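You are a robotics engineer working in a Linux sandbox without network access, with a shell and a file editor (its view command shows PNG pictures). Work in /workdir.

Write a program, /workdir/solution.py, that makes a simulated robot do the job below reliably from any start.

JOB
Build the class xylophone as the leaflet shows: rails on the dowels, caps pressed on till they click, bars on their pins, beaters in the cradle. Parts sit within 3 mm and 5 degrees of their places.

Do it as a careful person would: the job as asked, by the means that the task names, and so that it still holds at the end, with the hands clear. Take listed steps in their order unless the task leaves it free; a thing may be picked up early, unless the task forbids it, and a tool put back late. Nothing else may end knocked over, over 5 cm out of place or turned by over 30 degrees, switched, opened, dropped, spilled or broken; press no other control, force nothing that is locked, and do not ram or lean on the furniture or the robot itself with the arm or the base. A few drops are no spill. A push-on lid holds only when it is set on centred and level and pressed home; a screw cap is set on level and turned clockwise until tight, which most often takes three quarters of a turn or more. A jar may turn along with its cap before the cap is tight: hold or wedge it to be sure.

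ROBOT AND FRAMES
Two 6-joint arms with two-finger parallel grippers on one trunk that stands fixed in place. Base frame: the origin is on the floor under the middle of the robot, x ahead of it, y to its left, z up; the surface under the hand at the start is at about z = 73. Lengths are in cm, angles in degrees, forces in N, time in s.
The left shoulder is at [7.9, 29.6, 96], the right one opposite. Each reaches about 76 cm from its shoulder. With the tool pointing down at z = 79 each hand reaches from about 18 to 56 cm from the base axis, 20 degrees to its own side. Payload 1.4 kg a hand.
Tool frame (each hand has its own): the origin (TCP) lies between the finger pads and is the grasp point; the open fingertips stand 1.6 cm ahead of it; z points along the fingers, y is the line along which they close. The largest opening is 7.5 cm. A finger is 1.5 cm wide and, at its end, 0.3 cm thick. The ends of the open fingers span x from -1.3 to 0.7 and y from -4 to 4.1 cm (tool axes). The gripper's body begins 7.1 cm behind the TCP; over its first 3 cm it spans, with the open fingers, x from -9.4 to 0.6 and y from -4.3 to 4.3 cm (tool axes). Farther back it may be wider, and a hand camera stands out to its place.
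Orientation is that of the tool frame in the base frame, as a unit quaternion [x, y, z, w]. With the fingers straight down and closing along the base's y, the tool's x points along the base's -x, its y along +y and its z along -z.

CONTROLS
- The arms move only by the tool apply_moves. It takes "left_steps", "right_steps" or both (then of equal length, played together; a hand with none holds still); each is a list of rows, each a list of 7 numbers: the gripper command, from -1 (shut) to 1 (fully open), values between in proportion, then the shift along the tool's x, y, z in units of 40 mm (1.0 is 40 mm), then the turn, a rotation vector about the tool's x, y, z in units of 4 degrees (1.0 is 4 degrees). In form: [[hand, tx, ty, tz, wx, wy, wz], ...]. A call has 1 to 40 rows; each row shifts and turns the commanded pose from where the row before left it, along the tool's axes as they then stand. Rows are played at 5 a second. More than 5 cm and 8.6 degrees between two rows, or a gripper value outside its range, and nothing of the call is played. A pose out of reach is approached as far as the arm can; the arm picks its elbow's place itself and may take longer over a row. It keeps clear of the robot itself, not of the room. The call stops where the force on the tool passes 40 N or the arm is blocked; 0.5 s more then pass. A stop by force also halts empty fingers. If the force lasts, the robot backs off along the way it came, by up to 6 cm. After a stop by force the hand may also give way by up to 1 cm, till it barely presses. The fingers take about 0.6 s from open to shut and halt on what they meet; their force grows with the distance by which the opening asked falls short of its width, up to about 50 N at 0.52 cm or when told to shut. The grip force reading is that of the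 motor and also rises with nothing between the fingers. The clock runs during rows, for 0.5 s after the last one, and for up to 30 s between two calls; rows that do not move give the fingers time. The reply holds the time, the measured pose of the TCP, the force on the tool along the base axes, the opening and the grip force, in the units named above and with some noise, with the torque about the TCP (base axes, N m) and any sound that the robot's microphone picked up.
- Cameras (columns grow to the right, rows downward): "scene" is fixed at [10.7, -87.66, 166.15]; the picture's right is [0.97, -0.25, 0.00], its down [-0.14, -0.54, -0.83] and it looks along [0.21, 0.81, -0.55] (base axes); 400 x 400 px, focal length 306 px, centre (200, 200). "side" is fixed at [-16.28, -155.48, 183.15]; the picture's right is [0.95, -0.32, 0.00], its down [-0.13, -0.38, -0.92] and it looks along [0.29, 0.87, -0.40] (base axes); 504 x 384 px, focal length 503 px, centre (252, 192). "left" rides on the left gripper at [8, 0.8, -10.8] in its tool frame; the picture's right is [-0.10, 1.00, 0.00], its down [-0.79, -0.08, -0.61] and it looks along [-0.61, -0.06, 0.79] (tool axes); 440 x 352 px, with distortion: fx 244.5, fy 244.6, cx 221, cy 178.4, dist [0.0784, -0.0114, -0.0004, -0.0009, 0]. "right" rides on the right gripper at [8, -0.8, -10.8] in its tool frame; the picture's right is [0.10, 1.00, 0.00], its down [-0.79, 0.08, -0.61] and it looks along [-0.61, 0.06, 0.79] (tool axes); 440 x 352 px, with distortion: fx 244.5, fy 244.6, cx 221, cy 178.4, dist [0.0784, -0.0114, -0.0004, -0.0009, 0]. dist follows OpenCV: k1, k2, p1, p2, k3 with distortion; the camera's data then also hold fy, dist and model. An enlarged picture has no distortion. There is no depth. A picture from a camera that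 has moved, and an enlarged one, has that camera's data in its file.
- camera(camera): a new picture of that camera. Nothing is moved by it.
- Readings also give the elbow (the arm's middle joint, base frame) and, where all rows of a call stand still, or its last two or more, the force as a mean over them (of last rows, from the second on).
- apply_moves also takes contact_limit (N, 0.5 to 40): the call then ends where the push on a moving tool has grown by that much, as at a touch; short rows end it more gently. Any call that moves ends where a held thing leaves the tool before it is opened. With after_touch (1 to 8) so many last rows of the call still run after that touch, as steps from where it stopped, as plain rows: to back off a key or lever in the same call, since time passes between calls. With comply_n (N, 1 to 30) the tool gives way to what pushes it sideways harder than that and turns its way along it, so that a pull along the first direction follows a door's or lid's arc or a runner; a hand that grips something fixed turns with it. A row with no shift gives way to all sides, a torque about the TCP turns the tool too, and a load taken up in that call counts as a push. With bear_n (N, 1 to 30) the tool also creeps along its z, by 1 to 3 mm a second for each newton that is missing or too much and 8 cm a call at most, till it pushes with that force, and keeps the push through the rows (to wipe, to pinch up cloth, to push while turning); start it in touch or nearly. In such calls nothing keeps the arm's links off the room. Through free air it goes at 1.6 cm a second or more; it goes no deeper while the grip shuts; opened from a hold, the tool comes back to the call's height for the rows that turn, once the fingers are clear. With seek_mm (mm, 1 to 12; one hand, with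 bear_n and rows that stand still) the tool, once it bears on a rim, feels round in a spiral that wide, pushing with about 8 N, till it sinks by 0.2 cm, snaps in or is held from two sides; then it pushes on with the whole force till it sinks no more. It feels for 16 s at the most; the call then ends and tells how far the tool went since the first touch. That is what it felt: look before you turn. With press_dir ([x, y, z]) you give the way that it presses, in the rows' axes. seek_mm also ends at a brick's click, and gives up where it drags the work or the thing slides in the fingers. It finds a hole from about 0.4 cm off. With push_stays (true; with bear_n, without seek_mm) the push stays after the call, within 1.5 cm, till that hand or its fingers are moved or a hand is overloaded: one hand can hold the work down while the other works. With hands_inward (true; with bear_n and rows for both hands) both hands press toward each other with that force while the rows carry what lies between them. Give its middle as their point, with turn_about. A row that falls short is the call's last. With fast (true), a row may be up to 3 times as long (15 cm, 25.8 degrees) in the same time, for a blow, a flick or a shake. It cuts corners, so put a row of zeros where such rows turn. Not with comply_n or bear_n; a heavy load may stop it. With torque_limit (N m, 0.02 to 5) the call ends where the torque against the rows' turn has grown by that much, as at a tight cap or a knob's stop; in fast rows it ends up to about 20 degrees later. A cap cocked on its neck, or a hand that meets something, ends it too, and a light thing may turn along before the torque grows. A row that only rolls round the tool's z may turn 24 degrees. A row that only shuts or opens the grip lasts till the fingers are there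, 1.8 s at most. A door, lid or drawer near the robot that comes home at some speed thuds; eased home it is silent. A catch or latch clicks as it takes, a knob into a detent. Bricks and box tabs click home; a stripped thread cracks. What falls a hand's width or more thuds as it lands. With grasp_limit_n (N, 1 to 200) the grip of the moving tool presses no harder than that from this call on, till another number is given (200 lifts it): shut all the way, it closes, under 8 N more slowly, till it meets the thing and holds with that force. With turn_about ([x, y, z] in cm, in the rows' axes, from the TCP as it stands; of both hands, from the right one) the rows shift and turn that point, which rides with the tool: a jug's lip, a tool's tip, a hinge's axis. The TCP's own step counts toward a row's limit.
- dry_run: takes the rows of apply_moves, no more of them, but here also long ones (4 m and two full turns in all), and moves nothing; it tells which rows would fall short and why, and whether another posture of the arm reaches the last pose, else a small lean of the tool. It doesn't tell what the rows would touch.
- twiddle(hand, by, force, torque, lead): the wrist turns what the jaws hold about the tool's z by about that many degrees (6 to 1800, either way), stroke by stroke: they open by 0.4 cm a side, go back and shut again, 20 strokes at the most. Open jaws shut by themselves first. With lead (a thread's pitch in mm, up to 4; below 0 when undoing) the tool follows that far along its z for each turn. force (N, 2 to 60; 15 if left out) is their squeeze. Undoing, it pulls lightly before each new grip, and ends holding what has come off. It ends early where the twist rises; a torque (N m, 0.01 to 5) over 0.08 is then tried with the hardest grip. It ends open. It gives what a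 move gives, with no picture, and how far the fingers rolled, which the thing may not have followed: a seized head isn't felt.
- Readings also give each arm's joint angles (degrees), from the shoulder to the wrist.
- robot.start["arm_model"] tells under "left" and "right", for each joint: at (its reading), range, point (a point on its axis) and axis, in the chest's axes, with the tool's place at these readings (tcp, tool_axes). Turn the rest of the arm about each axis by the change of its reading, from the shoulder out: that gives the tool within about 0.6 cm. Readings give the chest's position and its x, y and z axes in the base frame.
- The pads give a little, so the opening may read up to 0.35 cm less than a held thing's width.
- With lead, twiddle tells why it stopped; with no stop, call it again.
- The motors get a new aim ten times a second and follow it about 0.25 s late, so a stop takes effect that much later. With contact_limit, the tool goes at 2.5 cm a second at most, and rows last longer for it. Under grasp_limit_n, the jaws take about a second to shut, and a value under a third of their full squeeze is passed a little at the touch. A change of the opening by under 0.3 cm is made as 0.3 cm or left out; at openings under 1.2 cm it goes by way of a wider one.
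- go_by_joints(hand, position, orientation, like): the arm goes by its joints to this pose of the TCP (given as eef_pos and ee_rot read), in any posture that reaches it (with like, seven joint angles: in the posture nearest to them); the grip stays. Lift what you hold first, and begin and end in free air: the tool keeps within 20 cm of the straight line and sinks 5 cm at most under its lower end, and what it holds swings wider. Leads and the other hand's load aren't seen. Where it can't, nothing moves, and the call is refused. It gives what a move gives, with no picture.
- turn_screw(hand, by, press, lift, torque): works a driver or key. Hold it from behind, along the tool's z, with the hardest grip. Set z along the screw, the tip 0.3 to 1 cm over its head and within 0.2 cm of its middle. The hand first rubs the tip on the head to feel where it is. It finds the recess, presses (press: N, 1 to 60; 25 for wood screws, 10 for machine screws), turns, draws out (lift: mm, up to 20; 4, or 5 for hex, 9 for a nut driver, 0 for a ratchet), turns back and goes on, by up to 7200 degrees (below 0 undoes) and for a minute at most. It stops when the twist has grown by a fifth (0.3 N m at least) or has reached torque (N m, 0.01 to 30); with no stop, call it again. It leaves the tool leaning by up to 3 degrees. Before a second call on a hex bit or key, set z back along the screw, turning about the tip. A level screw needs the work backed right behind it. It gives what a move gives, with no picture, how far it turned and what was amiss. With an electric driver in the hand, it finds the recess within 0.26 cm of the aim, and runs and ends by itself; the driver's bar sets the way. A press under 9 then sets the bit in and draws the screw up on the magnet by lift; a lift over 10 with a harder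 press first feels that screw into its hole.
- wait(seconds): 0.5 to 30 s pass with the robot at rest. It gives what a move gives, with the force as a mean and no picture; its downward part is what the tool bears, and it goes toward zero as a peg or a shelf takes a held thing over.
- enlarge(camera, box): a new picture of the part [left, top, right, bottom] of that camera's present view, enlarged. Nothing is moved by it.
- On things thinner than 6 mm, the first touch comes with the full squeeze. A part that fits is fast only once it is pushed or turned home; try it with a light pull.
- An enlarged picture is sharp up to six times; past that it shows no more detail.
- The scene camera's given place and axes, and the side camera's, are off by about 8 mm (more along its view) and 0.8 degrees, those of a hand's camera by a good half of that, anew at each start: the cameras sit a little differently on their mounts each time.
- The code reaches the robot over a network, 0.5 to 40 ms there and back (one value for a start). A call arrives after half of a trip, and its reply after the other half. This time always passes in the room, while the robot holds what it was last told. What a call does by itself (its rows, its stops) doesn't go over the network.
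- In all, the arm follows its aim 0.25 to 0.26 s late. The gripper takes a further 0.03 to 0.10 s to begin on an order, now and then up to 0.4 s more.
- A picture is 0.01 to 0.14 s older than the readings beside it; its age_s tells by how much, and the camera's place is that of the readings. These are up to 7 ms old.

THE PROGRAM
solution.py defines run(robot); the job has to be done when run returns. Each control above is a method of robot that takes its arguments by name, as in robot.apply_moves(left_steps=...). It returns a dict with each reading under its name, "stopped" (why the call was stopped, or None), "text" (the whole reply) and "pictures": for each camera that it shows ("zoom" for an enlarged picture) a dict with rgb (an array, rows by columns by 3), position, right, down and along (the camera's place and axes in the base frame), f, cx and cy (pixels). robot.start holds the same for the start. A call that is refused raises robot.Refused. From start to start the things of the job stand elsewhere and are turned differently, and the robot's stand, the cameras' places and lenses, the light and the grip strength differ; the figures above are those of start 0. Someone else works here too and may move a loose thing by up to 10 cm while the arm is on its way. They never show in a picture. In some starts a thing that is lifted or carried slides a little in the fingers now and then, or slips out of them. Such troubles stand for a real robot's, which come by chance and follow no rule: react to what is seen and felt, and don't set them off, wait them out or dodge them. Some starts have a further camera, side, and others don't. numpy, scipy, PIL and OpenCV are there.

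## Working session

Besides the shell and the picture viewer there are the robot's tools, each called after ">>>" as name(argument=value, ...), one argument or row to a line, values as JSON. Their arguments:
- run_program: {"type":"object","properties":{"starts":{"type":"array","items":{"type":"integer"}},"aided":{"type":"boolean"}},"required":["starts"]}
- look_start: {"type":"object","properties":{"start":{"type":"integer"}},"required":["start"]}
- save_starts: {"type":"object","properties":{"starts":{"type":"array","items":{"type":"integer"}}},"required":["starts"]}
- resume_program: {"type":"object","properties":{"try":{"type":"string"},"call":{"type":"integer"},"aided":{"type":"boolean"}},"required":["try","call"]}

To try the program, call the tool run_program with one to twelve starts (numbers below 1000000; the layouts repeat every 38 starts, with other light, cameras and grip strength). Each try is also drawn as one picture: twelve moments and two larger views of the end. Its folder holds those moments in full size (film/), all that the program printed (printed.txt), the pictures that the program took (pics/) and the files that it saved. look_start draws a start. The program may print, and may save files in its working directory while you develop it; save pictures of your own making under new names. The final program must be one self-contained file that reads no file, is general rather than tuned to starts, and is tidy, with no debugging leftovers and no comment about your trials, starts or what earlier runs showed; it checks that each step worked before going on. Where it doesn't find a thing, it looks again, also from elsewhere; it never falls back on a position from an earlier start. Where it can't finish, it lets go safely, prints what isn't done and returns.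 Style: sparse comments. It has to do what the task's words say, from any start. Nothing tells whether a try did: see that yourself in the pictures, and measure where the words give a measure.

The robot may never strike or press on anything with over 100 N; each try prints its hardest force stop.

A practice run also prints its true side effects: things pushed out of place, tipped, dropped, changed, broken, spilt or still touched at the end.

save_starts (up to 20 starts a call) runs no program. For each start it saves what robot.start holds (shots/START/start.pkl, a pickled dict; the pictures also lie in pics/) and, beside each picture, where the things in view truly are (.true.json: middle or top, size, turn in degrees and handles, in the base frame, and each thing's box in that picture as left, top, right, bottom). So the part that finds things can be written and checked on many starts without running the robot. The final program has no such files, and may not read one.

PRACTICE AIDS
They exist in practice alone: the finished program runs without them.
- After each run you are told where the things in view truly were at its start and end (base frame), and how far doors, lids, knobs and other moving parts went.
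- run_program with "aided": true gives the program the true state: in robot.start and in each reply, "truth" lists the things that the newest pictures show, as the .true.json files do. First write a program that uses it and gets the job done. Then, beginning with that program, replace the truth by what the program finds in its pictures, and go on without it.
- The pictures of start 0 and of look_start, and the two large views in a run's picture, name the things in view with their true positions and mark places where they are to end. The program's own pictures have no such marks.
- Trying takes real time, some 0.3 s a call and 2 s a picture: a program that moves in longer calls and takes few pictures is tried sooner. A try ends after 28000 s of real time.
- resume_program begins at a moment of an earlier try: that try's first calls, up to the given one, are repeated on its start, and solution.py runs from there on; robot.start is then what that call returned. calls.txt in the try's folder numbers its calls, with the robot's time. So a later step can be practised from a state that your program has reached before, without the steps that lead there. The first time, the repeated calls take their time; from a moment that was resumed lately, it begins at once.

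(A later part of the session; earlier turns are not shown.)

```bash
cd /workdir; ls; ls src dev; cat src/a_kin.py; cat src/b_model.py
```

```text
dev
pics
runs
shots
solution.py
src
start0
tmp
dev:
base0.py
base1.py
geom.py
kin.py
load.py
mont.py
sv.py
t1.py
t10.py
t11.py
t12.py
t13.py
t14.py
t15.py
t16.py
t17.py
t18.py
t19.py
t2.py
t3.py
t4.py
t5.py
t6.py
t7.py
t8.py
t9.py
truth.py
util.py

src:
a_kin.py
b_model.py
c_vision.py
"""Builds the class xylophone: rails, caps, bars, beaters. Lengths in cm, angles in radians."""
import itertools

import cv2
import numpy as np
from scipy import ndimage
from scipy.spatial import ConvexHull
from scipy.spatial.transform import Rotation

DEG = np.pi / 180
X, Y, Z = np.eye(3)


# ---------------------------------------------------------------- poses

def rot(v):
    return cv2.Rodrigues(np.asarray(v, float))[0]


def rotvec(R):
    return Rotation.from_matrix(R[:3, :3]).as_rotvec()


def pose(p=(0, 0, 0), R=None):
    T = np.eye(4)
    T[:3, 3] = p
    if R is not None:
        T[:3, :3] = R
    return T


def inv(T):
    return pose(-T[:3, :3].T @ T[:3, 3], T[:3, :3].T)


def apply(T, P):
    return np.asarray(P, float) @ T[:3, :3].T + T[:3, 3]


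def flat(x, y, z, yaw=0.0):
    return pose((x, y, z), rot(Z * yaw))


def shifted(T, d):
    return pose(T[:3, 3] + d, T[:3, :3])


def nudged(T, d):
    """T shifted by d[:3] and turned about its own origin by d[3:], both in the outer axes."""
    return pose(T[:3, 3] + d[:3], rot(d[3:]) @ T[:3, :3])


def diff(A, B):
    """The d with nudged(B, d) == A."""
    return np.r_[A[:3, 3] - B[:3, 3], rotvec(A[:3, :3] @ B[:3, :3].T)]


def yaw_of(T):
    return np.arctan2(T[1, 0], T[0, 0])


def wrap(a, period=2 * np.pi):
    return (a + period / 2) % period - period / 2


def unit(v):
    return v / np.maximum(np.linalg.norm(v, axis=-1, keepdims=True), 1e-12)


def tool(p, yaw=0.0, pitch=0.0):
    """Fingers down, leaning ahead by pitch, the whole turned by yaw; they close level."""
    return pose(p, rot(Z * yaw) @ rot(-Y * pitch) @ np.diag([-1.0, 1, -1]))


# ---------------------------------------------------------------- arm kinematics

UPPER, FORE, BEND, WRIST = 26.4, np.hypot(24.5, 6), np.arctan2(6, 24.5), 7.4
TCP = np.array([4.4, 0, 16.63])
Q_LOW = np.array([-148, -88, -88, -88, -88, -118]) * DEG
Q_HIGH = np.array([148, 118, 85, 88, 88, 118]) * DEG


def fk(side, q, axes=False):
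    """Tool pose of the arm on this side (+1 left); with axes also each joint's point and axis."""
    p, R, points, dirs = np.array([6.0, 30.0 * side, 96.0]), np.eye(3), [], []
    for angle, axis, link in zip(q, (Z, Y, Y, Y, -Z, X), ((2, 0, 0), (0, 0, UPPER), (24.5, 0, 6),
                                                        (WRIST, 0, 0), (0, 0, 0), (TCP[2], 0, -TCP[0]))):
        points.append(p)
        dirs.append(R @ axis)
        R = R @ rot(axis * angle)
        p = p + R @ link
    T = pose(p, R @ np.array([[0, 0, 1.0], [0, 1, 0], [-1, 0, 0]]))
    return (T, np.array(points), np.array(dirs)) if axes else T


def jacobian(side, q):
    T, points, dirs = fk(side, q, True)
    return np.vstack([np.cross(dirs, T[:3, 3] - points).T, dirs.T])


def ik(side, T):
    """Joint angles for a tool pose, or None beyond the arm's length."""
    w = apply(T, -TCP) - (6, 30 * side, 96)
    swing = np.arctan2(w[1], w[0])
    R = rot(-Z * swing) @ T[:3, :3]
    dip, turn = np.arctan2(-R[2, 2], R[0, 2]), -np.arcsin(np.clip(R[1, 2], -1, 1))
    y = (rot(Y * dip) @ rot(-Z * turn)).T @ R[:, 1]
    r, h = np.hypot(w[0], w[1]) - 2 - WRIST * np.cos(dip), w[2] + WRIST * np.sin(dip)
    c = (r * r + h * h - UPPER ** 2 - FORE ** 2) / (2 * UPPER * FORE)
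    if abs(c) > 1:
        return None
    bend = np.arccos(c)
    shoulder = np.arctan2(r, h) - np.arctan2(FORE * np.sin(bend), UPPER + FORE * c)
    elbow = bend - np.pi / 2 + BEND
    return np.array([swing, shoulder, elbow, dip - shoulder - elbow, turn, np.arctan2(y[2], y[1])])


def slack(side, T):
    """How far (radians) the joints stay from their ends, and the elbow from straight; below 0 out of reach."""
    q = ik(side, T)
    if q is None:
        return -1.0
    return min((q - Q_LOW).min(), (Q_HIGH - q).min(), q[2] + np.pi / 2 - BEND - 12 * DEG)


# ---------------------------------------------------------------- the kit's shapes
# Each part's origin is the middle of its underside. The box's x runs from its cradle to its far wall.

BARS = ("red", "orange", "yellow", "green", "teal", "blue", "purple", "pink")
COLOURS = dict(
    wood=(225, 200, 145), box=(105, 60, 22), table=(150, 155, 150), felt=(160, 10, 30), brass=(190, 160, 100),
    black=(25, 22, 22), red=(200, 25, 25), orange=(240, 120, 15), yellow=(230, 190, 10), green=(40, 160, 70),
    teal=(10, 140, 140), blue=(20, 80, 180), purple=(95, 40, 165), pink=(240, 115, 165), hand=(30, 30, 30))


class Solid:
    """A convex solid: its planes, and points along its edges with the two faces that meet there."""

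    def __init__(self, corners, colour, shade=1.0):
        corners = np.asarray(corners, float)
        hull = ConvexHull(corners)
        _, first, face = np.unique(hull.equations.round(4) + 0.0, axis=0, return_index=True, return_inverse=True)
        self.planes, face = hull.equations[first], face.ravel()
        self.corners, self.colour, self.rgb = corners, colour, shade * np.array(COLOURS[colour], float)
        self.middle = (corners.max(0) + corners.min(0)) / 2
        self.radius = np.linalg.norm(corners - self.middle, axis=1).max()
        rows = []
        for i, k in itertools.product(range(len(face)), range(3)):
            j = hull.neighbors[i, k]
            if j > i and face[j] != face[i]:
                a, b = corners[np.delete(hull.simplices[i], k)]
                length = np.linalg.norm(b - a)
                n = int(np.ceil(length / 0.12))
                along = a + (np.arange(n)[:, None] + 0.5) / n * (b - a)
                rest = np.r_[(b - a) / n, self.planes[face[i], :3], self.planes[face[j], :3]]
                rows.append(np.c_[along, np.tile(rest, (n, 1))])
        self.edges = np.vstack(rows).reshape(-1, 4, 3)


def block(xs, ys, zs, colour):
    return Solid(list(itertools.product(xs, ys, zs)), colour)


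def turned(x, y, profile, colour, shade=1.0, sides=16):
    """A solid of revolution about an upright axis; profile lists (radius, z)."""
    a = np.arange(sides) * 2 * np.pi / sides
    return Solid(np.vstack([np.c_[x + r * np.cos(a), y + r * np.sin(a), z + 0 * a] for r, z in profile]), colour, shade)


def hole(x, y, z, radius, colour):
    return turned(x, y, [(radius, z - 0.01), (radius, z + 0.004)], colour, 0.35)


def lengthwise(profile, colour):
    return Solid(turned(0, 0, profile, colour).corners[:, [2, 0, 1]], colour)


WALL_TOP, DOWEL_TOP, RAIL_TOP, FELT_TOP, PIN_TOP, BAR_TOP, CAP_TOP = 4.0, 6.2, 1.15, 1.42, 3.07, 1.1, 1.6
BOARD_THICKNESS, BAR_PITCH, PIN_PITCH, RAIL_HOLE, MIDDLE = 1.2, 3.2, 3.21, 15.72, 4.24
DOWELS = [(MIDDLE + row * (4.015 + end * 0.972), end * 15.695) for row in (1, -1) for end in (1, -1)]
NOTCHES = (-5.98, -9.18)


def box_shape():
    solids = [block((-10.8, 10.8), (-16.75, 16.75), (0, 0.75), "box")]
    solids += [block(xs, (-14.7, 14.7), (0.75, WALL_TOP), "box") for xs in ((-2.35, -1.85), (10.3, 10.8))]
    solids += [turned(x, y, [(0.4, WALL_TOP), (0.4, 6.0), (0.27, DOWEL_TOP)], "wood") for x, y in DOWELS]
    for end in (1, -1):
        solids.append(block((-2.35, 10.8), (14.7 * end, 16.75 * end), (0.75, WALL_TOP), "box"))
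        ys = (7.1 * end, 7.9 * end)
        solids.append(block((-10.68, -4.48), ys, (0.75, 2.1), "box"))
        for a, b, c, d in ((-10.68, -10.68, -10.08, -9.88), (-8.48, -8.28, -6.88, -6.68), (-5.28, -5.08, -4.48, -4.48)):
            profile = ((a, 2.1), (a, 2.7), (b, 3.1), (c, 3.1), (d, 2.7), (d, 2.1))
            solids.append(Solid([(x, y, z) for x, z in profile for y in ys], "box"))
    return solids


def board_shape():
    solids = [block((-20.8, 12.2), (-42.5, 42.5), (-BOARD_THICKNESS, 0), "wood")]
    for i, j in itertools.product((1, -1), repeat=2):
        solids += [block((7.1 * i, 7.9 * i), (y * j, (y + 0.6) * j), (0, 2.4), "wood") for y in (38.9, 40.9)]
        solids.append(block((7.1 * i, 7.9 * i), (39.5 * j, 40.9 * j), (0, 1.35), "wood"))
    return solids


def rail_shape():
    solids = [block((-16.75, 16.75), (-0.9, 0.9), (0, RAIL_TOP), "wood"),
              block((-12.98, 12.98), (-0.57, 0.57), (RAIL_TOP, FELT_TOP), "felt")]
    solids += [hole(end * RAIL_HOLE, 0, RAIL_TOP, 0.47, "wood") for end in (1, -1)]
    pin = [(0.19, FELT_TOP), (0.19, 2.75), (0.1, PIN_TOP)]
    return solids + [turned((i - 3.5) * PIN_PITCH, 0, pin, "brass", sides=12) for i in range(8)]


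def bar_length(i):
    return 17 - 5 * i / 7


def bar_shape(i):
    half = bar_length(i) / 2
    return [block((-half, half), (-1.24, 1.24), (0, BAR_TOP), BARS[i])] + [
        hole(end * 0.553 * half, 0, z, 0.3, BARS[i]) for end in (1, -1) for z in (BAR_TOP, 0.006)]


def cap_shape():
    return [turned(0, 0, [(0.78, 0), (0.78, 1.28), (0.52, CAP_TOP)], "black", sides=24)]


def beater_shape():
    ball = [(1.2 * np.sin(a), 9.9 - 1.2 * np.cos(a)) for a in np.linspace(0.3, np.pi - 0.15, 10)]
    return [lengthwise([(0.55, -9.4), (0.55, 9.0)], "wood"), lengthwise(ball, "red")]


def fingertips(gap):
    """The two finger ends, in the tool's axes."""
    corners = np.array([(0.58, 0, 1.6), (0.58, 0.27, 1.6), (-0.62, 0, 1.6), (-0.62, 0.1, 1.6),
                        (0.56, 0, -1.1), (0.56, 0.77, -1.1), (-2.65, 0, -1.1), (-2.65, 0.1, -1.1)])
    return [Solid((corners + (0, gap / 2, 0)) * (1, side, 1), "black") for side in (1, -1)]


def hand_shade(gap, tips=True):
    """What the hand hides from its camera, with a margin."""
    solids = [block((-9.4, 1.0), (-7, 7), (-12, -5.4), "hand")]
    for side in (1, -1):
        sections = [(-1.0, 0.65, -2.7, 0.87), (-7.0, 0.85, -7.0, 3.5)]
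        for a, b in ([(1.7, 0.68, -0.72, 0.37), sections[0]], sections)[not tips:]:
            solids.append(Solid([(x, side * (gap / 2 + y), z) for z, near, far, thick in (a, b)
                                 for x in (near, far) for y in (-0.08, thick)], "hand"))
    return solids
```

```bash
cd /workdir; cat src/c_vision.py; cat dev/load.py; cat dev/base1.py
```

```text
# ---------------------------------------------------------------- matching shapes to pictures

def tone(rgb):
    """Brightness and two colour ratios as logarithms: their steps across an edge don't depend on the light."""
    r, g, b = np.moveaxis(np.log(np.asarray(rgb, np.float32) + 14), -1, 0)
    return np.stack([0.25 * (r + g) + 0.12 * b, r - g, 0.7 * (g - b)], -1)


class Picture:
    def __init__(self, data):
        self.rgb, self.f = data["rgb"], data["f"]
        self.centre = np.array([data["cx"], data["cy"]]) - 0.5
        self.size = np.array(self.rgb.shape[1::-1])
        self.read = pose(data["position"], np.array([data["right"], data["down"], data["along"]]).T)
        self.tones = tone(self.rgb)

    def project(self, P):
        """Pixels of points given in the camera's axes."""
        return self.f * P[..., :2] / np.maximum(P[..., 2:], 1e-3) + self.centre

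    def rays(self, uv):
        xy = (uv - self.centre) / self.f
        return unit(np.concatenate([xy, np.ones_like(xy[..., :1])], -1))

    def inside(self, uv, margin=0):
        return ((uv >= margin) & (uv <= self.size - 1 - margin)).all(-1)


def sample(image, uv):
    uv = uv.astype(np.float32)
    return cv2.remap(image, uv[..., 0], uv[..., 1], cv2.INTER_LINEAR, borderMode=cv2.BORDER_REPLICATE)


def cast(scene, rays):
    """Where rays from the origin first meet the scene, a list of (solids, pose): distances and the solids' numbers."""
    depth, which, k = np.full(len(rays), np.inf), np.full(len(rays), -1), 0
    for solids, T in scene:
        origin, d = inv(T)[:3, 3], rays @ T[:3, :3]
        for s in solids:
            c = s.middle - origin
            near = np.flatnonzero((d @ c) ** 2 > c @ c - s.radius ** 2)
            if len(near):
                slope, height = d[near] @ s.planes[:, :3].T, s.planes[:, :3] @ origin + s.planes[:, 3]
                t = -height / np.where(np.abs(slope) < 1e-9, 1e-9, slope)
                enter = np.where(slope < -1e-9, t, -np.inf).max(1)
                hit = (enter > 0) & (enter < np.where(slope < -1e-9, np.inf, t).min(1)) & (enter < depth[near])
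                depth[near[hit]], which[near[hit]] = enter[hit], k
            k += 1
    return depth, which


def outline(pic, group, others, spacing):
    """Visible edge points of the group (poses in the camera's axes), with normals and the tone step expected there.

    The step is zero on faint edges, which only the shading shows.
    """
    rows = []
    for solids, T in group:
        E = np.vstack([s.edges for s in solids]) @ T[:3, :3].T
        rows.append(E + np.outer([1, 0, 0, 0], T[:3, 3]))
    E = np.vstack(rows)
    facing = np.einsum("nij,nj->ni", E[:, 2:], unit(E[:, 0]))
    sharp = (E[:, 2] * E[:, 3]).sum(1) < 0.5
    crease = sharp & (facing < -0.15).all(1)
    uv = pic.project(E[:, 0])
    keep = (facing < 0).any(1) & (sharp | (facing >= 0).any(1))
    keep &= (E[:, 0, 2] > 2) & pic.inside(uv, 4)
    E, uv, crease = E[keep], uv[keep], crease[keep]
    along = pic.project(E[:, 0] + E[:, 1]) - uv
    length = np.linalg.norm(along, axis=1)
    keep = np.diff(np.floor(np.cumsum(np.minimum(length, spacing)) / spacing), prepend=0) > 0
    P, uv, crease, normal = E[keep, 0], uv[keep], crease[keep], unit(along[keep]) @ [[0, 1], [-1, 0]]
    scene = group + others
    solids = [s for body, _ in scene for s in body]
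    depth, which = (a.reshape(2, -1) for a in cast(scene, pic.rays(np.vstack([uv + 0.4 * normal, uv - 0.4 * normal]))))
    depth = np.minimum(depth, 1e3)
    tones = tone([s.rgb for s in solids] + [COLOURS["table"]])
    hand = np.array([s.colour == "hand" for s in solids] + [False])
    step = tones[which[0]] - tones[which[1]]
    clear = np.linalg.norm(step, axis=1) > 0.3
    keep = (np.abs(depth.min(0) - np.linalg.norm(P, axis=1)) < 0.1 + 3 * P[:, 2] / pic.f) & ~hand[which].any(0)
    keep &= (which < sum(len(body) for body, _ in group)).any(0)
    keep &= clear | (np.abs(depth[0] - depth[1]) > 0.6) | (crease & (which[0] == which[1]))
    return P[keep], normal[keep], (step * clear[:, None])[keep]


def edge_steps(image, uv, normal, reach, stride):
    """The image's change across each edge point, at offsets along its normal."""
    offsets = np.arange(-reach - 1, reach + 2) * stride
    image = cv2.GaussianBlur(image.astype(np.float32), (0, 0), 0.8 * stride)
    line = uv[:, None] + normal[:, None] * offsets[:, None]
    side = normal[:, None] @ [[0, 1], [-1, 0]] * 1.2 * stride
    profile = (sample(image, line - side) + sample(image, line) + sample(image, line + side)) / 3
    return profile[:, 2:] - profile[:, :-2]


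def edge_scores(pic, uv, normal, step, reach, stride):
    """How well the picture shows the expected step, at offsets along each normal."""
    seen = edge_steps(pic.tones, uv, normal, reach, stride)
    size, expected = np.linalg.norm(seen, axis=-1), np.linalg.norm(step, axis=1)[:, None]
    good = np.einsum("nkc,nc->nk", seen, unit(step))
    odd = np.sqrt(np.maximum(size ** 2 - good ** 2, 0))
    return np.where(expected > 0, np.maximum(good - 0.4 * odd, 0) / (0.2 + 0.35 * expected), 0.35 * np.tanh(size / 0.13))


def edge_places(pic, uv, normal, reach, stride):
    """For each offset, where the steepest change of colour next to it lies, to a fraction of a step."""
    size = np.linalg.norm(edge_steps(pic.rgb, uv, normal, reach + 2, stride), axis=-1)
    a, b, c = size[:, :-2], size[:, 1:-1], size[:, 2:]
    exact = np.arange(-reach - 1, reach + 2) + np.clip(0.5 * (a - c) / np.minimum(a - 2 * b + c, -1e-6), -0.6, 0.6)
    best = np.argmax([b[:, :-2], b[:, 1:-1], b[:, 2:]], 0) + np.arange(2 * reach + 1)
    return np.take_along_axis(exact, best, 1)


def lever(pic, P, normal, R, pivot):
    """Pixels along the normals per shift and turn about the pivot; R and pivot as the camera sees them."""
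    g = np.c_[normal, -(normal * P[:, :2]).sum(1) / P[:, 2]] * (pic.f / P[:, 2:])
    return np.c_[g @ R, np.cross(P - pivot, g) @ R]


def nearest_edges(scores, places, expected, width):
    """Offset and score of the best peak near the expected offset, all in steps."""
    inner, places = scores[:, 1:-1], places[:, 1:-1]
    peaks = np.minimum(inner, 0.8) * (inner >= scores[:, :-2]) * (inner > scores[:, 2:])
    best = np.arange(len(peaks)), (peaks / (1 + ((places - expected[:, None]) / width) ** 2)).argmax(1)
    return places[best], peaks[best]


class Match:
    """Moves a group of bodies rigidly about a pivot till its edges lie on those in the pictures.

    shift is the result, as for nudged; info is what the pictures alone tell about it;
    share is the part of the expected edge that was seen, and count the number of points on it.
    """

    def __init__(self, pics, camera, group, others, pivot, cov, carried=()):
        self.pics, self.view, self.group, self.others = pics, inv(camera), group, others
        self.pivot, self.carried = pose(pivot), carried
        self.shift, self.info, self.share, self.count = np.zeros(6), np.zeros((6, 6)), 0.0, 0
        self.cov = cov
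        if self.search():
            for reach, stride in ((8, 2), (7, 1), (5, 1)):
                self.refine(reach, stride)

    def moved(self, T):
        return nudged(self.pivot, self.shift) @ inv(self.pivot) @ T

    def edges(self, spacing):
        group = [(s, self.view @ self.moved(T)) for s, T in self.group]
        others = [(s, self.view @ T) for s, T in self.others]
        others += [(s, self.view @ self.moved(T)) for s, T in self.carried]
        pivot = apply(self.view, self.pivot[:3, 3] + self.shift[:3])
        for pic in self.pics:
            P, normal, step = outline(pic, group, others, spacing)
            if len(P):
                yield pic, P, normal, step, lever(pic, P, normal, self.view[:3, :3], pivot)

    def search(self):
        """Draws shifts from the prior, in narrowing rounds, and keeps the one that most edges agree with."""
        tables, levers, reach = [], [], 30
        for pic, P, normal, step, J in self.edges(7):
            spread = np.sqrt(np.einsum("ni,ij,nj->n", J, self.cov, J))
            stride = np.clip(3 * np.percentile(spread, 80) / reach, 1, 6)
            tables.append(np.minimum(edge_scores(pic, pic.project(P), normal, step, reach, stride), 0.7))
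            levers.append(J / stride)
        if sum(map(len, tables)) < 8:
            return False
        thin = slice(None, None, 1 + sum(map(len, tables)) // 400)
        table, J = np.vstack(tables)[thin], np.vstack(levers)[thin]
        rng, root, rows = np.random.default_rng(0), np.linalg.cholesky(self.cov), np.arange(len(table))
        A, draws = (J @ root).astype(np.float32), rng.normal(size=(3000, 6))
        for size, blur in ((0.35, 3.0), (0.18, 2.0), (0.09, 1.2), (0.04, 0.8), (0, 0.6)):
            soft = ndimage.gaussian_filter1d(ndimage.maximum_filter1d(table, 1 + 2 * int(blur), axis=1), blur, axis=1)
            soft[:, [0, -1]] = 0.05
            at = np.clip(np.rint(draws.astype(np.float32) @ A.T).astype(int) + reach, 0, 2 * reach)
            best = draws[np.argsort(0.002 * (draws ** 2).sum(1) - soft[rows, at].mean(1))[:20]]
            draws = np.vstack([best, np.repeat(best, 50, 0) + size * rng.normal(size=(1000, 6))])
        self.shift = root @ best[0]
        return True

    def refine(self, reach, stride):
        found = list(self.edges(4))
        if not found:
            self.info, self.share, self.count = np.zeros((6, 6)), 0.0, 0
            return
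        scores = np.vstack([edge_scores(pic, pic.project(P), n, step, reach, stride) for pic, P, n, step, _ in found])
        places = np.vstack([edge_places(pic, pic.project(P), n, reach, stride) for pic, P, n, *_ in found])
        J = np.vstack([f[4] for f in found]) / stride
        blur = np.concatenate([np.hypot(0.6 * stride, 0.012 * pic.f / P[:, 2]) for pic, P, *_ in found]) / stride
        prior, d = np.linalg.inv(self.cov), np.zeros(6)
        for width in (4, 3, 2, 1.5, 1.5, 1.2):
            at, score = nearest_edges(scores, places, J @ d, width * blur[:, None] + 1)
            miss = (at - J @ d) / blur
            weight = np.clip(score / 0.4 - 0.25, 0, 1) / (1 + (miss / width) ** 2) ** 2 / blur ** 2 / 4
            self.info = J.T @ (weight[:, None] * J)
            d = np.linalg.solve(self.info + prior, J.T @ (weight * at) - prior @ self.shift)
        self.shift = np.r_[self.shift[:3] + d[:3], rotvec(rot(d[3:]) @ rot(self.shift[3:]))]
        seen = (score > 0.15) & (np.abs(miss) < 2)
        worth = np.where(np.concatenate([f[3].any(1) for f in found]), 1, 0.3)
        self.share, self.count = seen @ worth / worth.sum(), seen @ worth
from util import *
import glob
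def source(upto='z'):
    return ''.join(open(f).read() for f in sorted(glob.glob('/workdir/src/*.py')) if f.split('/')[-1][0]<=upto)
def load(g,upto='z'):
    open('/workdir/tmp/all_%s.py'%upto,'w').write(source(upto))
    n=g['__name__'];exec(compile(source(upto),'/workdir/tmp/all_%s.py'%upto,'exec'),g)
import pickle
np.set_printoptions(precision=2,suppress=True,linewidth=170)
class A:
    def __init__(s,robot,h):
        s.robot=robot;s.h=h;s.side=1 if h=='left' else -1;s.take(robot.start);s.cmd=s.T.copy();s.g=1.0 if s.gap>7 else -1
        s.log=[];s.moves=[]
    def take(s,r):
        s.r=r;s.T=pose(r[s.h+'_eef_pos'],Rotation.from_quat(r[s.h+'_ee_rot']).as_matrix());s.q=ik(s.side,s.T);s.gap=r[s.h+'_finger_gap'];s.F=np.array(r[s.h+'_ft_force'])
    def row(s,T):
        D=inv(s.cmd)@T;s.cmd=T
        return [float(s.g),*map(float,D[:3,3]/4),*map(float,rotvec(D)/DEG/4)]
    def play(s,Ts,hold=1,**k):
        Ts=list(Ts)+[Ts[-1]]*hold
        for i in range(0,len(Ts),40):
            rows=[s.row(T) for T in Ts[i:i+40]]
            r=s.robot.apply_moves(**{s.h+'_steps':rows},**k);s.take(r)
            s.moves.append(dict(cmd=s.cmd,T=s.T,r={k:v for k,v in r.items() if k not in('pictures','text')},n=len(rows)))
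            if r['stopped']:
                print('stopped',r['stopped']);s.cmd=s.T.copy();break
            if 'short' in r['text']: print('SHORT',r['text'][:300])
        return r
    def goq(s,q,step=3.,**k):
        q0=ik(s.side,s.cmd);n=1
        while True:
            Ts=[fk(s.side,q0+(q-q0)*i/n) for i in range(n+1)]
            d=[diff(a,b) for a,b in zip(Ts[1:],Ts)]
            if max(max(np.linalg.norm(x[:3])/step,np.linalg.norm(x[3:])/DEG/7) for x in d)<=1: break
            n+=1
        return s.play(Ts[1:],**k)
    def go(s,T,**k):
        if slack(s.side,T)<1*DEG: print('unreachable',T[:3,3]);return None
        return s.goq(ik(s.side,T),**k)
    def line(s,T,step=2.,**k):
        d=diff(T,s.cmd);n=int(max(1,np.ceil(np.linalg.norm(d[:3])/step),np.ceil(np.linalg.norm(d[3:])/DEG/7)))
        return s.play([nudged(s.cmd,d*i/n) for i in range(1,n+1)],**k)
    def grip(s,g,**k):
        s.g=g;return s.play([s.cmd],hold=0,**k)
    def show(s,tag=''):
        print(tag,s.h,'t=%.1f'%s.r['time'],s.T[:3,3],'err',(s.q-ik(s.side,s.cmd))/DEG,'F',s.F,'gap',s.gap)
    def pic(s,box=(0,0,440,352),tag='',cam=None):
        r=s.robot.enlarge(camera=cam or s.h,box=[float(b) for b in box])
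        P=dict(r['pictures']['zoom']);P.update(hand=s.h,cam=cam or s.h,T=s.T,q=s.q,gap=s.gap,box=box,tag=tag,truth=r.get('truth'),cmd=s.cmd)
        s.log.append(P);return P
    def fixed(s,cam,P,half,tag=''):
        c=s.robot.start['pictures'][cam];d=np.array(P)-c['position'];z=d@c['along'];u=c['cx']+c['f']*d@c['right']/z;v=c['cy']+c['f']*d@c['down']/z;r=c['f']*half/z
        return s.pic([u-r,v-r,u+r,v+r],tag,cam)
```

```bash
cd /workdir; cat dev/t15.py; cat dev/t16.py; cat dev/util.py dev/mont.py dev/truth.py; cat solution.py | head -80
```

```text
from load import *
load(globals(),'c')
import time
def tworld(S):
    bx,by=S['box'];B=flat(bx,by,74.2);W=[(box_shape(),B),(board_shape(),B)];seen=set()
    for t in S['truth']:
        n,c=t['name'],t['centre']
        if (n,round(c[0]),round(c[1])) in seen: continue
        seen.add((n,round(c[0]),round(c[1])));yaw=t['yaw']*DEG
        if 'rail' in n and t['tilt']==0: W.append((rail_shape(),flat(c[0],c[1],74.2,yaw)))
        if 'bar' in n: W.append((bar_shape(BARS.index(n.split()[0])),flat(c[0],c[1],t['foot_top_z'][0],yaw+90*DEG)))
        if 'cap' in n: W.append((cap_shape(),flat(c[0],c[1],t['foot_top_z'][0])))
        if 'beater' in n: W.append((beater_shape(),flat(c[0]-.85,c[1],c[2])))
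    return W
def draw(pic,C,group,others,s=1,im=None):
    im=cv2.resize(pic.rgb[:,:,::-1],None,fx=s,fy=s,interpolation=cv2.INTER_CUBIC) if im is None else im
    V=inv(C);P,n,st=outline(pic,[(a,V@T) for a,T in group],[(a,V@T) for a,T in others],4)
    for (u,v),k in zip((pic.project(P)+.5)*s-.5,st.any(1)): cv2.circle(im,(int(u*8+.5),int(v*8+.5)),5,(0,255,0) if k else (255,255,0),-1,cv2.LINE_AA,3)
    return im
if __name__=='__main__':
  out=[];res={}
  for d in ('009_start44','009_start47','009_start39'):
    S=pickle.load(open(f'runs/{d}/survey.pkl','rb'));W=tworld(S)
    for h in ('right','left'):
        Ps=[P for P in S['pics'] if P['hand']==h];P=Ps[3];C0=inv(P['T'])@Picture(P).read
        m=Match([Picture(P)],C0,[(fingertips(P['gap']),np.eye(4))],[],C0[:3,3],np.diag(np.r_[[.45]*3,[.4*DEG]*3]**2),[(hand_shade(P['gap'],False),np.eye(4))])
        he=inv(m.moved(np.eye(4)))@C0;print(d,h,'he',he[:3,3],m.share);L=[]
        for P in Ps:
            if P['tag'][:4] not in('pose','back'): continue
            pic=Picture(P);T=pic.read@inv(C0);Tr=T;t=time.time()
            for cov in (np.diag(np.r_[[.7]*3,[2.5*DEG]*3]**2),np.diag(np.r_[[.3]*3,[1*DEG]*3]**2)):
                m=Match([pic],T@he,W,[(hand_shade(7.5),T)],T[:3,3],cov);T=inv(m.moved(np.eye(4)))@T
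            e=diff(T,Tr);sd=np.sqrt(np.diag(np.linalg.inv(m.info+1e-3*np.eye(6))))
            if d[-2:]=='44': print(P['tag'],'%.2f %d t=%.1f'%(m.share,m.count,time.time()-t),e[:3].round(2),(e[3:]/DEG).round(2),sd[:3],sd[3:]/DEG)
            L.append(dict(tag=P['tag'],read=Tr,true=T,info=m.info,share=m.share,cmd=P['cmd'],T=P['T']))
            if len(L)<4: out.append(draw(pic,T@he,W,[(hand_shade(7.5),T)]))
        res[d,h]=L
  mont(out[:16],'tmp/a.png',4);pickle.dump(res,open('tmp/res.pkl','wb'))
from load import *
load(globals(),'a')
from scipy.optimize import least_squares
res=pickle.load(open('tmp/res.pkl','rb'))
for (d,h),L in res.items():
    side=1 if h=='left' else -1
    B=[l for l in L if l['tag'][:4]=='back'];q0=ik(side,B[0]['cmd']);t0=np.mean([ik(side,l['true']) for l in B],0)
    if d[-2:]!='39':
      for l in B: print(l['tag'],'read',((ik(side,l['read'])-q0)/DEG).round(2),'true-read',((ik(side,l['true'])-t0-ik(side,l['read'])+q0)/DEG).round(2))
def grav(side,q):
    T,p,a=fk(side,q,True);cs=[(p[1]+p[2])/2,(p[2]+p[3])/2,p[4],apply(T,(-3,0,-9))];ms=[1.4,1.0,.6,.9];first=[1,2,3,5]
    return np.array([sum(m*np.cross(c-p[j],-Z)@a[j] for c,m,f in zip(cs,ms,first) if f>=j) for j in range(6)])/10
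for (d,h),L in res.items():
    side=1 if h=='left' else -1;L=[l for l in L if l['tag']=='pose'];n=len(L)
    for l in L: l['q']=ik(side,l['read']);l['g']=grav(side,l['q'])
    for mode in ('j','jt','jtg','jtgb','jtgbh'):
        def f(x):
            r=[]
            for i,l in enumerate(L):
                q=l['q']+x[:6]+('g' in mode)*x[6:12]*l['g']+np.eye(6)[0]*x[24+i]
                T=nudged(fk(side,q),np.r_[x[12:15]*('t' in mode),0,0,0]);T=pose((0,0,0),rot(x[15:18]*('b' in mode)))@shifted(T,-np.array([40,0,80]));T=shifted(T,[40,0,80])
                if 'h' in mode: T=T@nudged(np.eye(4),x[18:24])
                e=diff(T,l['true']);r.append(np.r_[e[:3],e[3:]*20])
            return np.r_[np.ravel(r),.05*x/np.r_[[3*DEG]*6,[.3*DEG]*6,[2]*3,[1*DEG]*3,[.1]*3,[.4*DEG]*3,[.15*DEG]*n]]
        s=least_squares(f,np.zeros(24+n));r=s.fun[:6*n].reshape(-1,6);x=s.x
        print(d[-2:],h[0],mode.ljust(6),'rms',r[:,:3].std(0).round(2),(r[:,3:].std(0)/20/DEG).round(2),'j',(x[:6]/DEG).round(1),'g',(x[7:12]/DEG).round(2),'t',x[12:15].round(1),'b',(x[15:18]/DEG).round(1),'h',x[18:21].round(2),(x[21:24]/DEG).round(1),'bl %.2f'%(x[24:].std()/DEG))
import sys,pickle,cv2,numpy as np
sys.path.insert(0,'/workdir/dev'); sys.path.insert(0,'/workdir/src')
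np.set_printoptions(precision=3,suppress=True,linewidth=170)
from mont import mont
def stitch(Ps,f,box=None):
    """virtual pinhole picture from tiles of one camera pose; box in normalised coords"""
    if box is None:
        b=np.array([[-P['cx']/P['f'],-P['cy']/P['f'],(P['rgb'].shape[1]-P['cx'])/P['f'],(P['rgb'].shape[0]-P['cy'])/P['f']] for P in Ps])
        box=[b[:,0].min(),b[:,1].min(),b[:,2].max(),b[:,3].max()]
    W,H=int((box[2]-box[0])*f),int((box[3]-box[1])*f);cx,cy=-box[0]*f,-box[1]*f
    out=np.zeros((H,W,3),np.uint8)
    for P in sorted(Ps,key=lambda P:P['f']):
        s=f/P['f'];M=np.array([[s,0,cx-s*P['cx']+(s-1)*.5],[0,s,cy-s*P['cy']+(s-1)*.5]])
        w=cv2.warpAffine(P['rgb'],M,(W,H),flags=cv2.INTER_CUBIC);m=cv2.warpAffine(np.full(P['rgb'].shape[:2],255,np.uint8),M,(W,H))==255
        out[m]=w[m]
    Q=dict(Ps[0]);Q.update(rgb=out,f=f,cx=cx,cy=cy);return Q
def grid(im,step=50):
    im=im.copy()
    for x in range(0,im.shape[1],step): cv2.line(im,(x,0),(x,6),(0,255,255),1);cv2.putText(im,str(x),(x+2,16),0,.35,(0,255,255),1)
    for y in range(0,im.shape[0],step): cv2.line(im,(0,y),(6,y),(0,255,255),1);cv2.putText(im,str(y),(8,y+4),0,.35,(0,255,255),1)
    return im
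import sys, cv2, numpy as np
def mont(files, out, cols=3, scale=1.0):
    ims=[cv2.imread(f) if isinstance(f,str) else f for f in files]
    ims=[cv2.resize(i,None,fx=scale,fy=scale,interpolation=cv2.INTER_CUBIC) for i in ims]
    h=max(i.shape[0] for i in ims); w=max(i.shape[1] for i in ims)
    rows=(len(ims)+cols-1)//cols
    M=np.zeros((rows*h,cols*w,3),np.uint8)
    for k,i in enumerate(ims):
        M[k//cols*h:k//cols*h+i.shape[0],k%cols*w:k%cols*w+i.shape[1]]=i
        if isinstance(files[k],str):
            t=files[k].split('/'); t=(t[-3]+'/' if len(t)>2 else '')+t[-1]
            cv2.putText(M,t[-34:],(k%cols*w+3,k//cols*h+12),0,0.4,(0,255,255),1)
    cv2.imwrite(out,M)
if __name__=='__main__':
    mont(sys.argv[4:],sys.argv[1],int(sys.argv[2]),float(sys.argv[3]))
import json
def truth(s):
    T={}
    for c in ['scene','right','left','side']:
        try: d=json.load(open(f'/workdir/shots/{s}/pics/000_{c}.true.json'))
        except: continue
        for t in d['things']:
            T[(t['name'],tuple(t.get('centre',t.get('top',[]))))]=t
    return list(T.values())
if __name__=='__main__':
  import pickle
  for s in range(38):
    T=truth(s)
    d=pickle.load(open(f'/workdir/shots/{s}/start.pkl','rb'))
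    print('==',s,list(d['pictures']),d['left_eef_pos'],d['right_eef_pos'],d['chest position'])
    for key in ['board','box','rail','bar','beater','cap']:
        print('  ',key,' '.join((t['name'][:3] if key=='bar' else '')+'(%.1f %.1f %.1f|%d%s)'%(*t['centre'],t['yaw'],'' if t['tilt']==0 else ' T%d'%t['tilt']) for t in T if t['name'].endswith(key)))
    o=[t for t in T if not any(t['name'].endswith(k) for k in ['board','box','rail','bar','beater','cap'])]
    if o: print('   other',o)
"""Builds the class xylophone: rails, caps, bars, beaters. Lengths in cm, angles in radians."""
import itertools

import cv2
import numpy as np
from scipy import ndimage
from scipy.spatial import ConvexHull
from scipy.spatial.transform import Rotation

DEG = np.pi / 180
X, Y, Z = np.eye(3)


# ---------------------------------------------------------------- poses

def rot(v):
    return cv2.Rodrigues(np.asarray(v, float))[0]


def rotvec(R):
    return Rotation.from_matrix(R[:3, :3]).as_rotvec()


def pose(p=(0, 0, 0), R=None):
    T = np.eye(4)
    T[:3, 3] = p
    if R is not None:
        T[:3, :3] = R
    return T


def inv(T):
    return pose(-T[:3, :3].T @ T[:3, 3], T[:3, :3].T)


def apply(T, P):
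    return np.asarray(P, float) @ T[:3, :3].T + T[:3, 3]


def flat(x, y, z, yaw=0.0):
    return pose((x, y, z), rot(Z * yaw))


def shifted(T, d):
    return pose(T[:3, 3] + d, T[:3, :3])


def nudged(T, d):
    """T shifted by d[:3] and turned about its own origin by d[3:], both in the outer axes."""
    return pose(T[:3, 3] + d[:3], rot(d[3:]) @ T[:3, :3])


def diff(A, B):
    """The d with nudged(B, d) == A."""
    return np.r_[A[:3, 3] - B[:3, 3], rotvec(A[:3, :3] @ B[:3, :3].T)]


def yaw_of(T):
    return np.arctan2(T[1, 0], T[0, 0])


def wrap(a, period=2 * np.pi):
    return (a + period / 2) % period - period / 2


def unit(v):
    return v / np.maximum(np.linalg.norm(v, axis=-1, keepdims=True), 1e-12)


def tool(p, yaw=0.0, pitch=0.0):
    """Fingers down, leaning ahead by pitch, the whole turned by yaw; they close level."""
    return pose(p, rot(Z * yaw) @ rot(-Y * pitch) @ np.diag([-1.0, 1, -1]))


# ---------------------------------------------------------------- arm kinematics

UPPER, FORE, BEND, WRIST = 26.4, np.hypot(24.5, 6), np.arctan2(6, 24.5), 7.4
TCP = np.array([4.4, 0, 16.63])
Q_LOW = np.array([-148, -88, -88, -88, -88, -118]) * DEG
Q_HIGH = np.array([148, 118, 85, 88, 88, 118]) * DEG
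```

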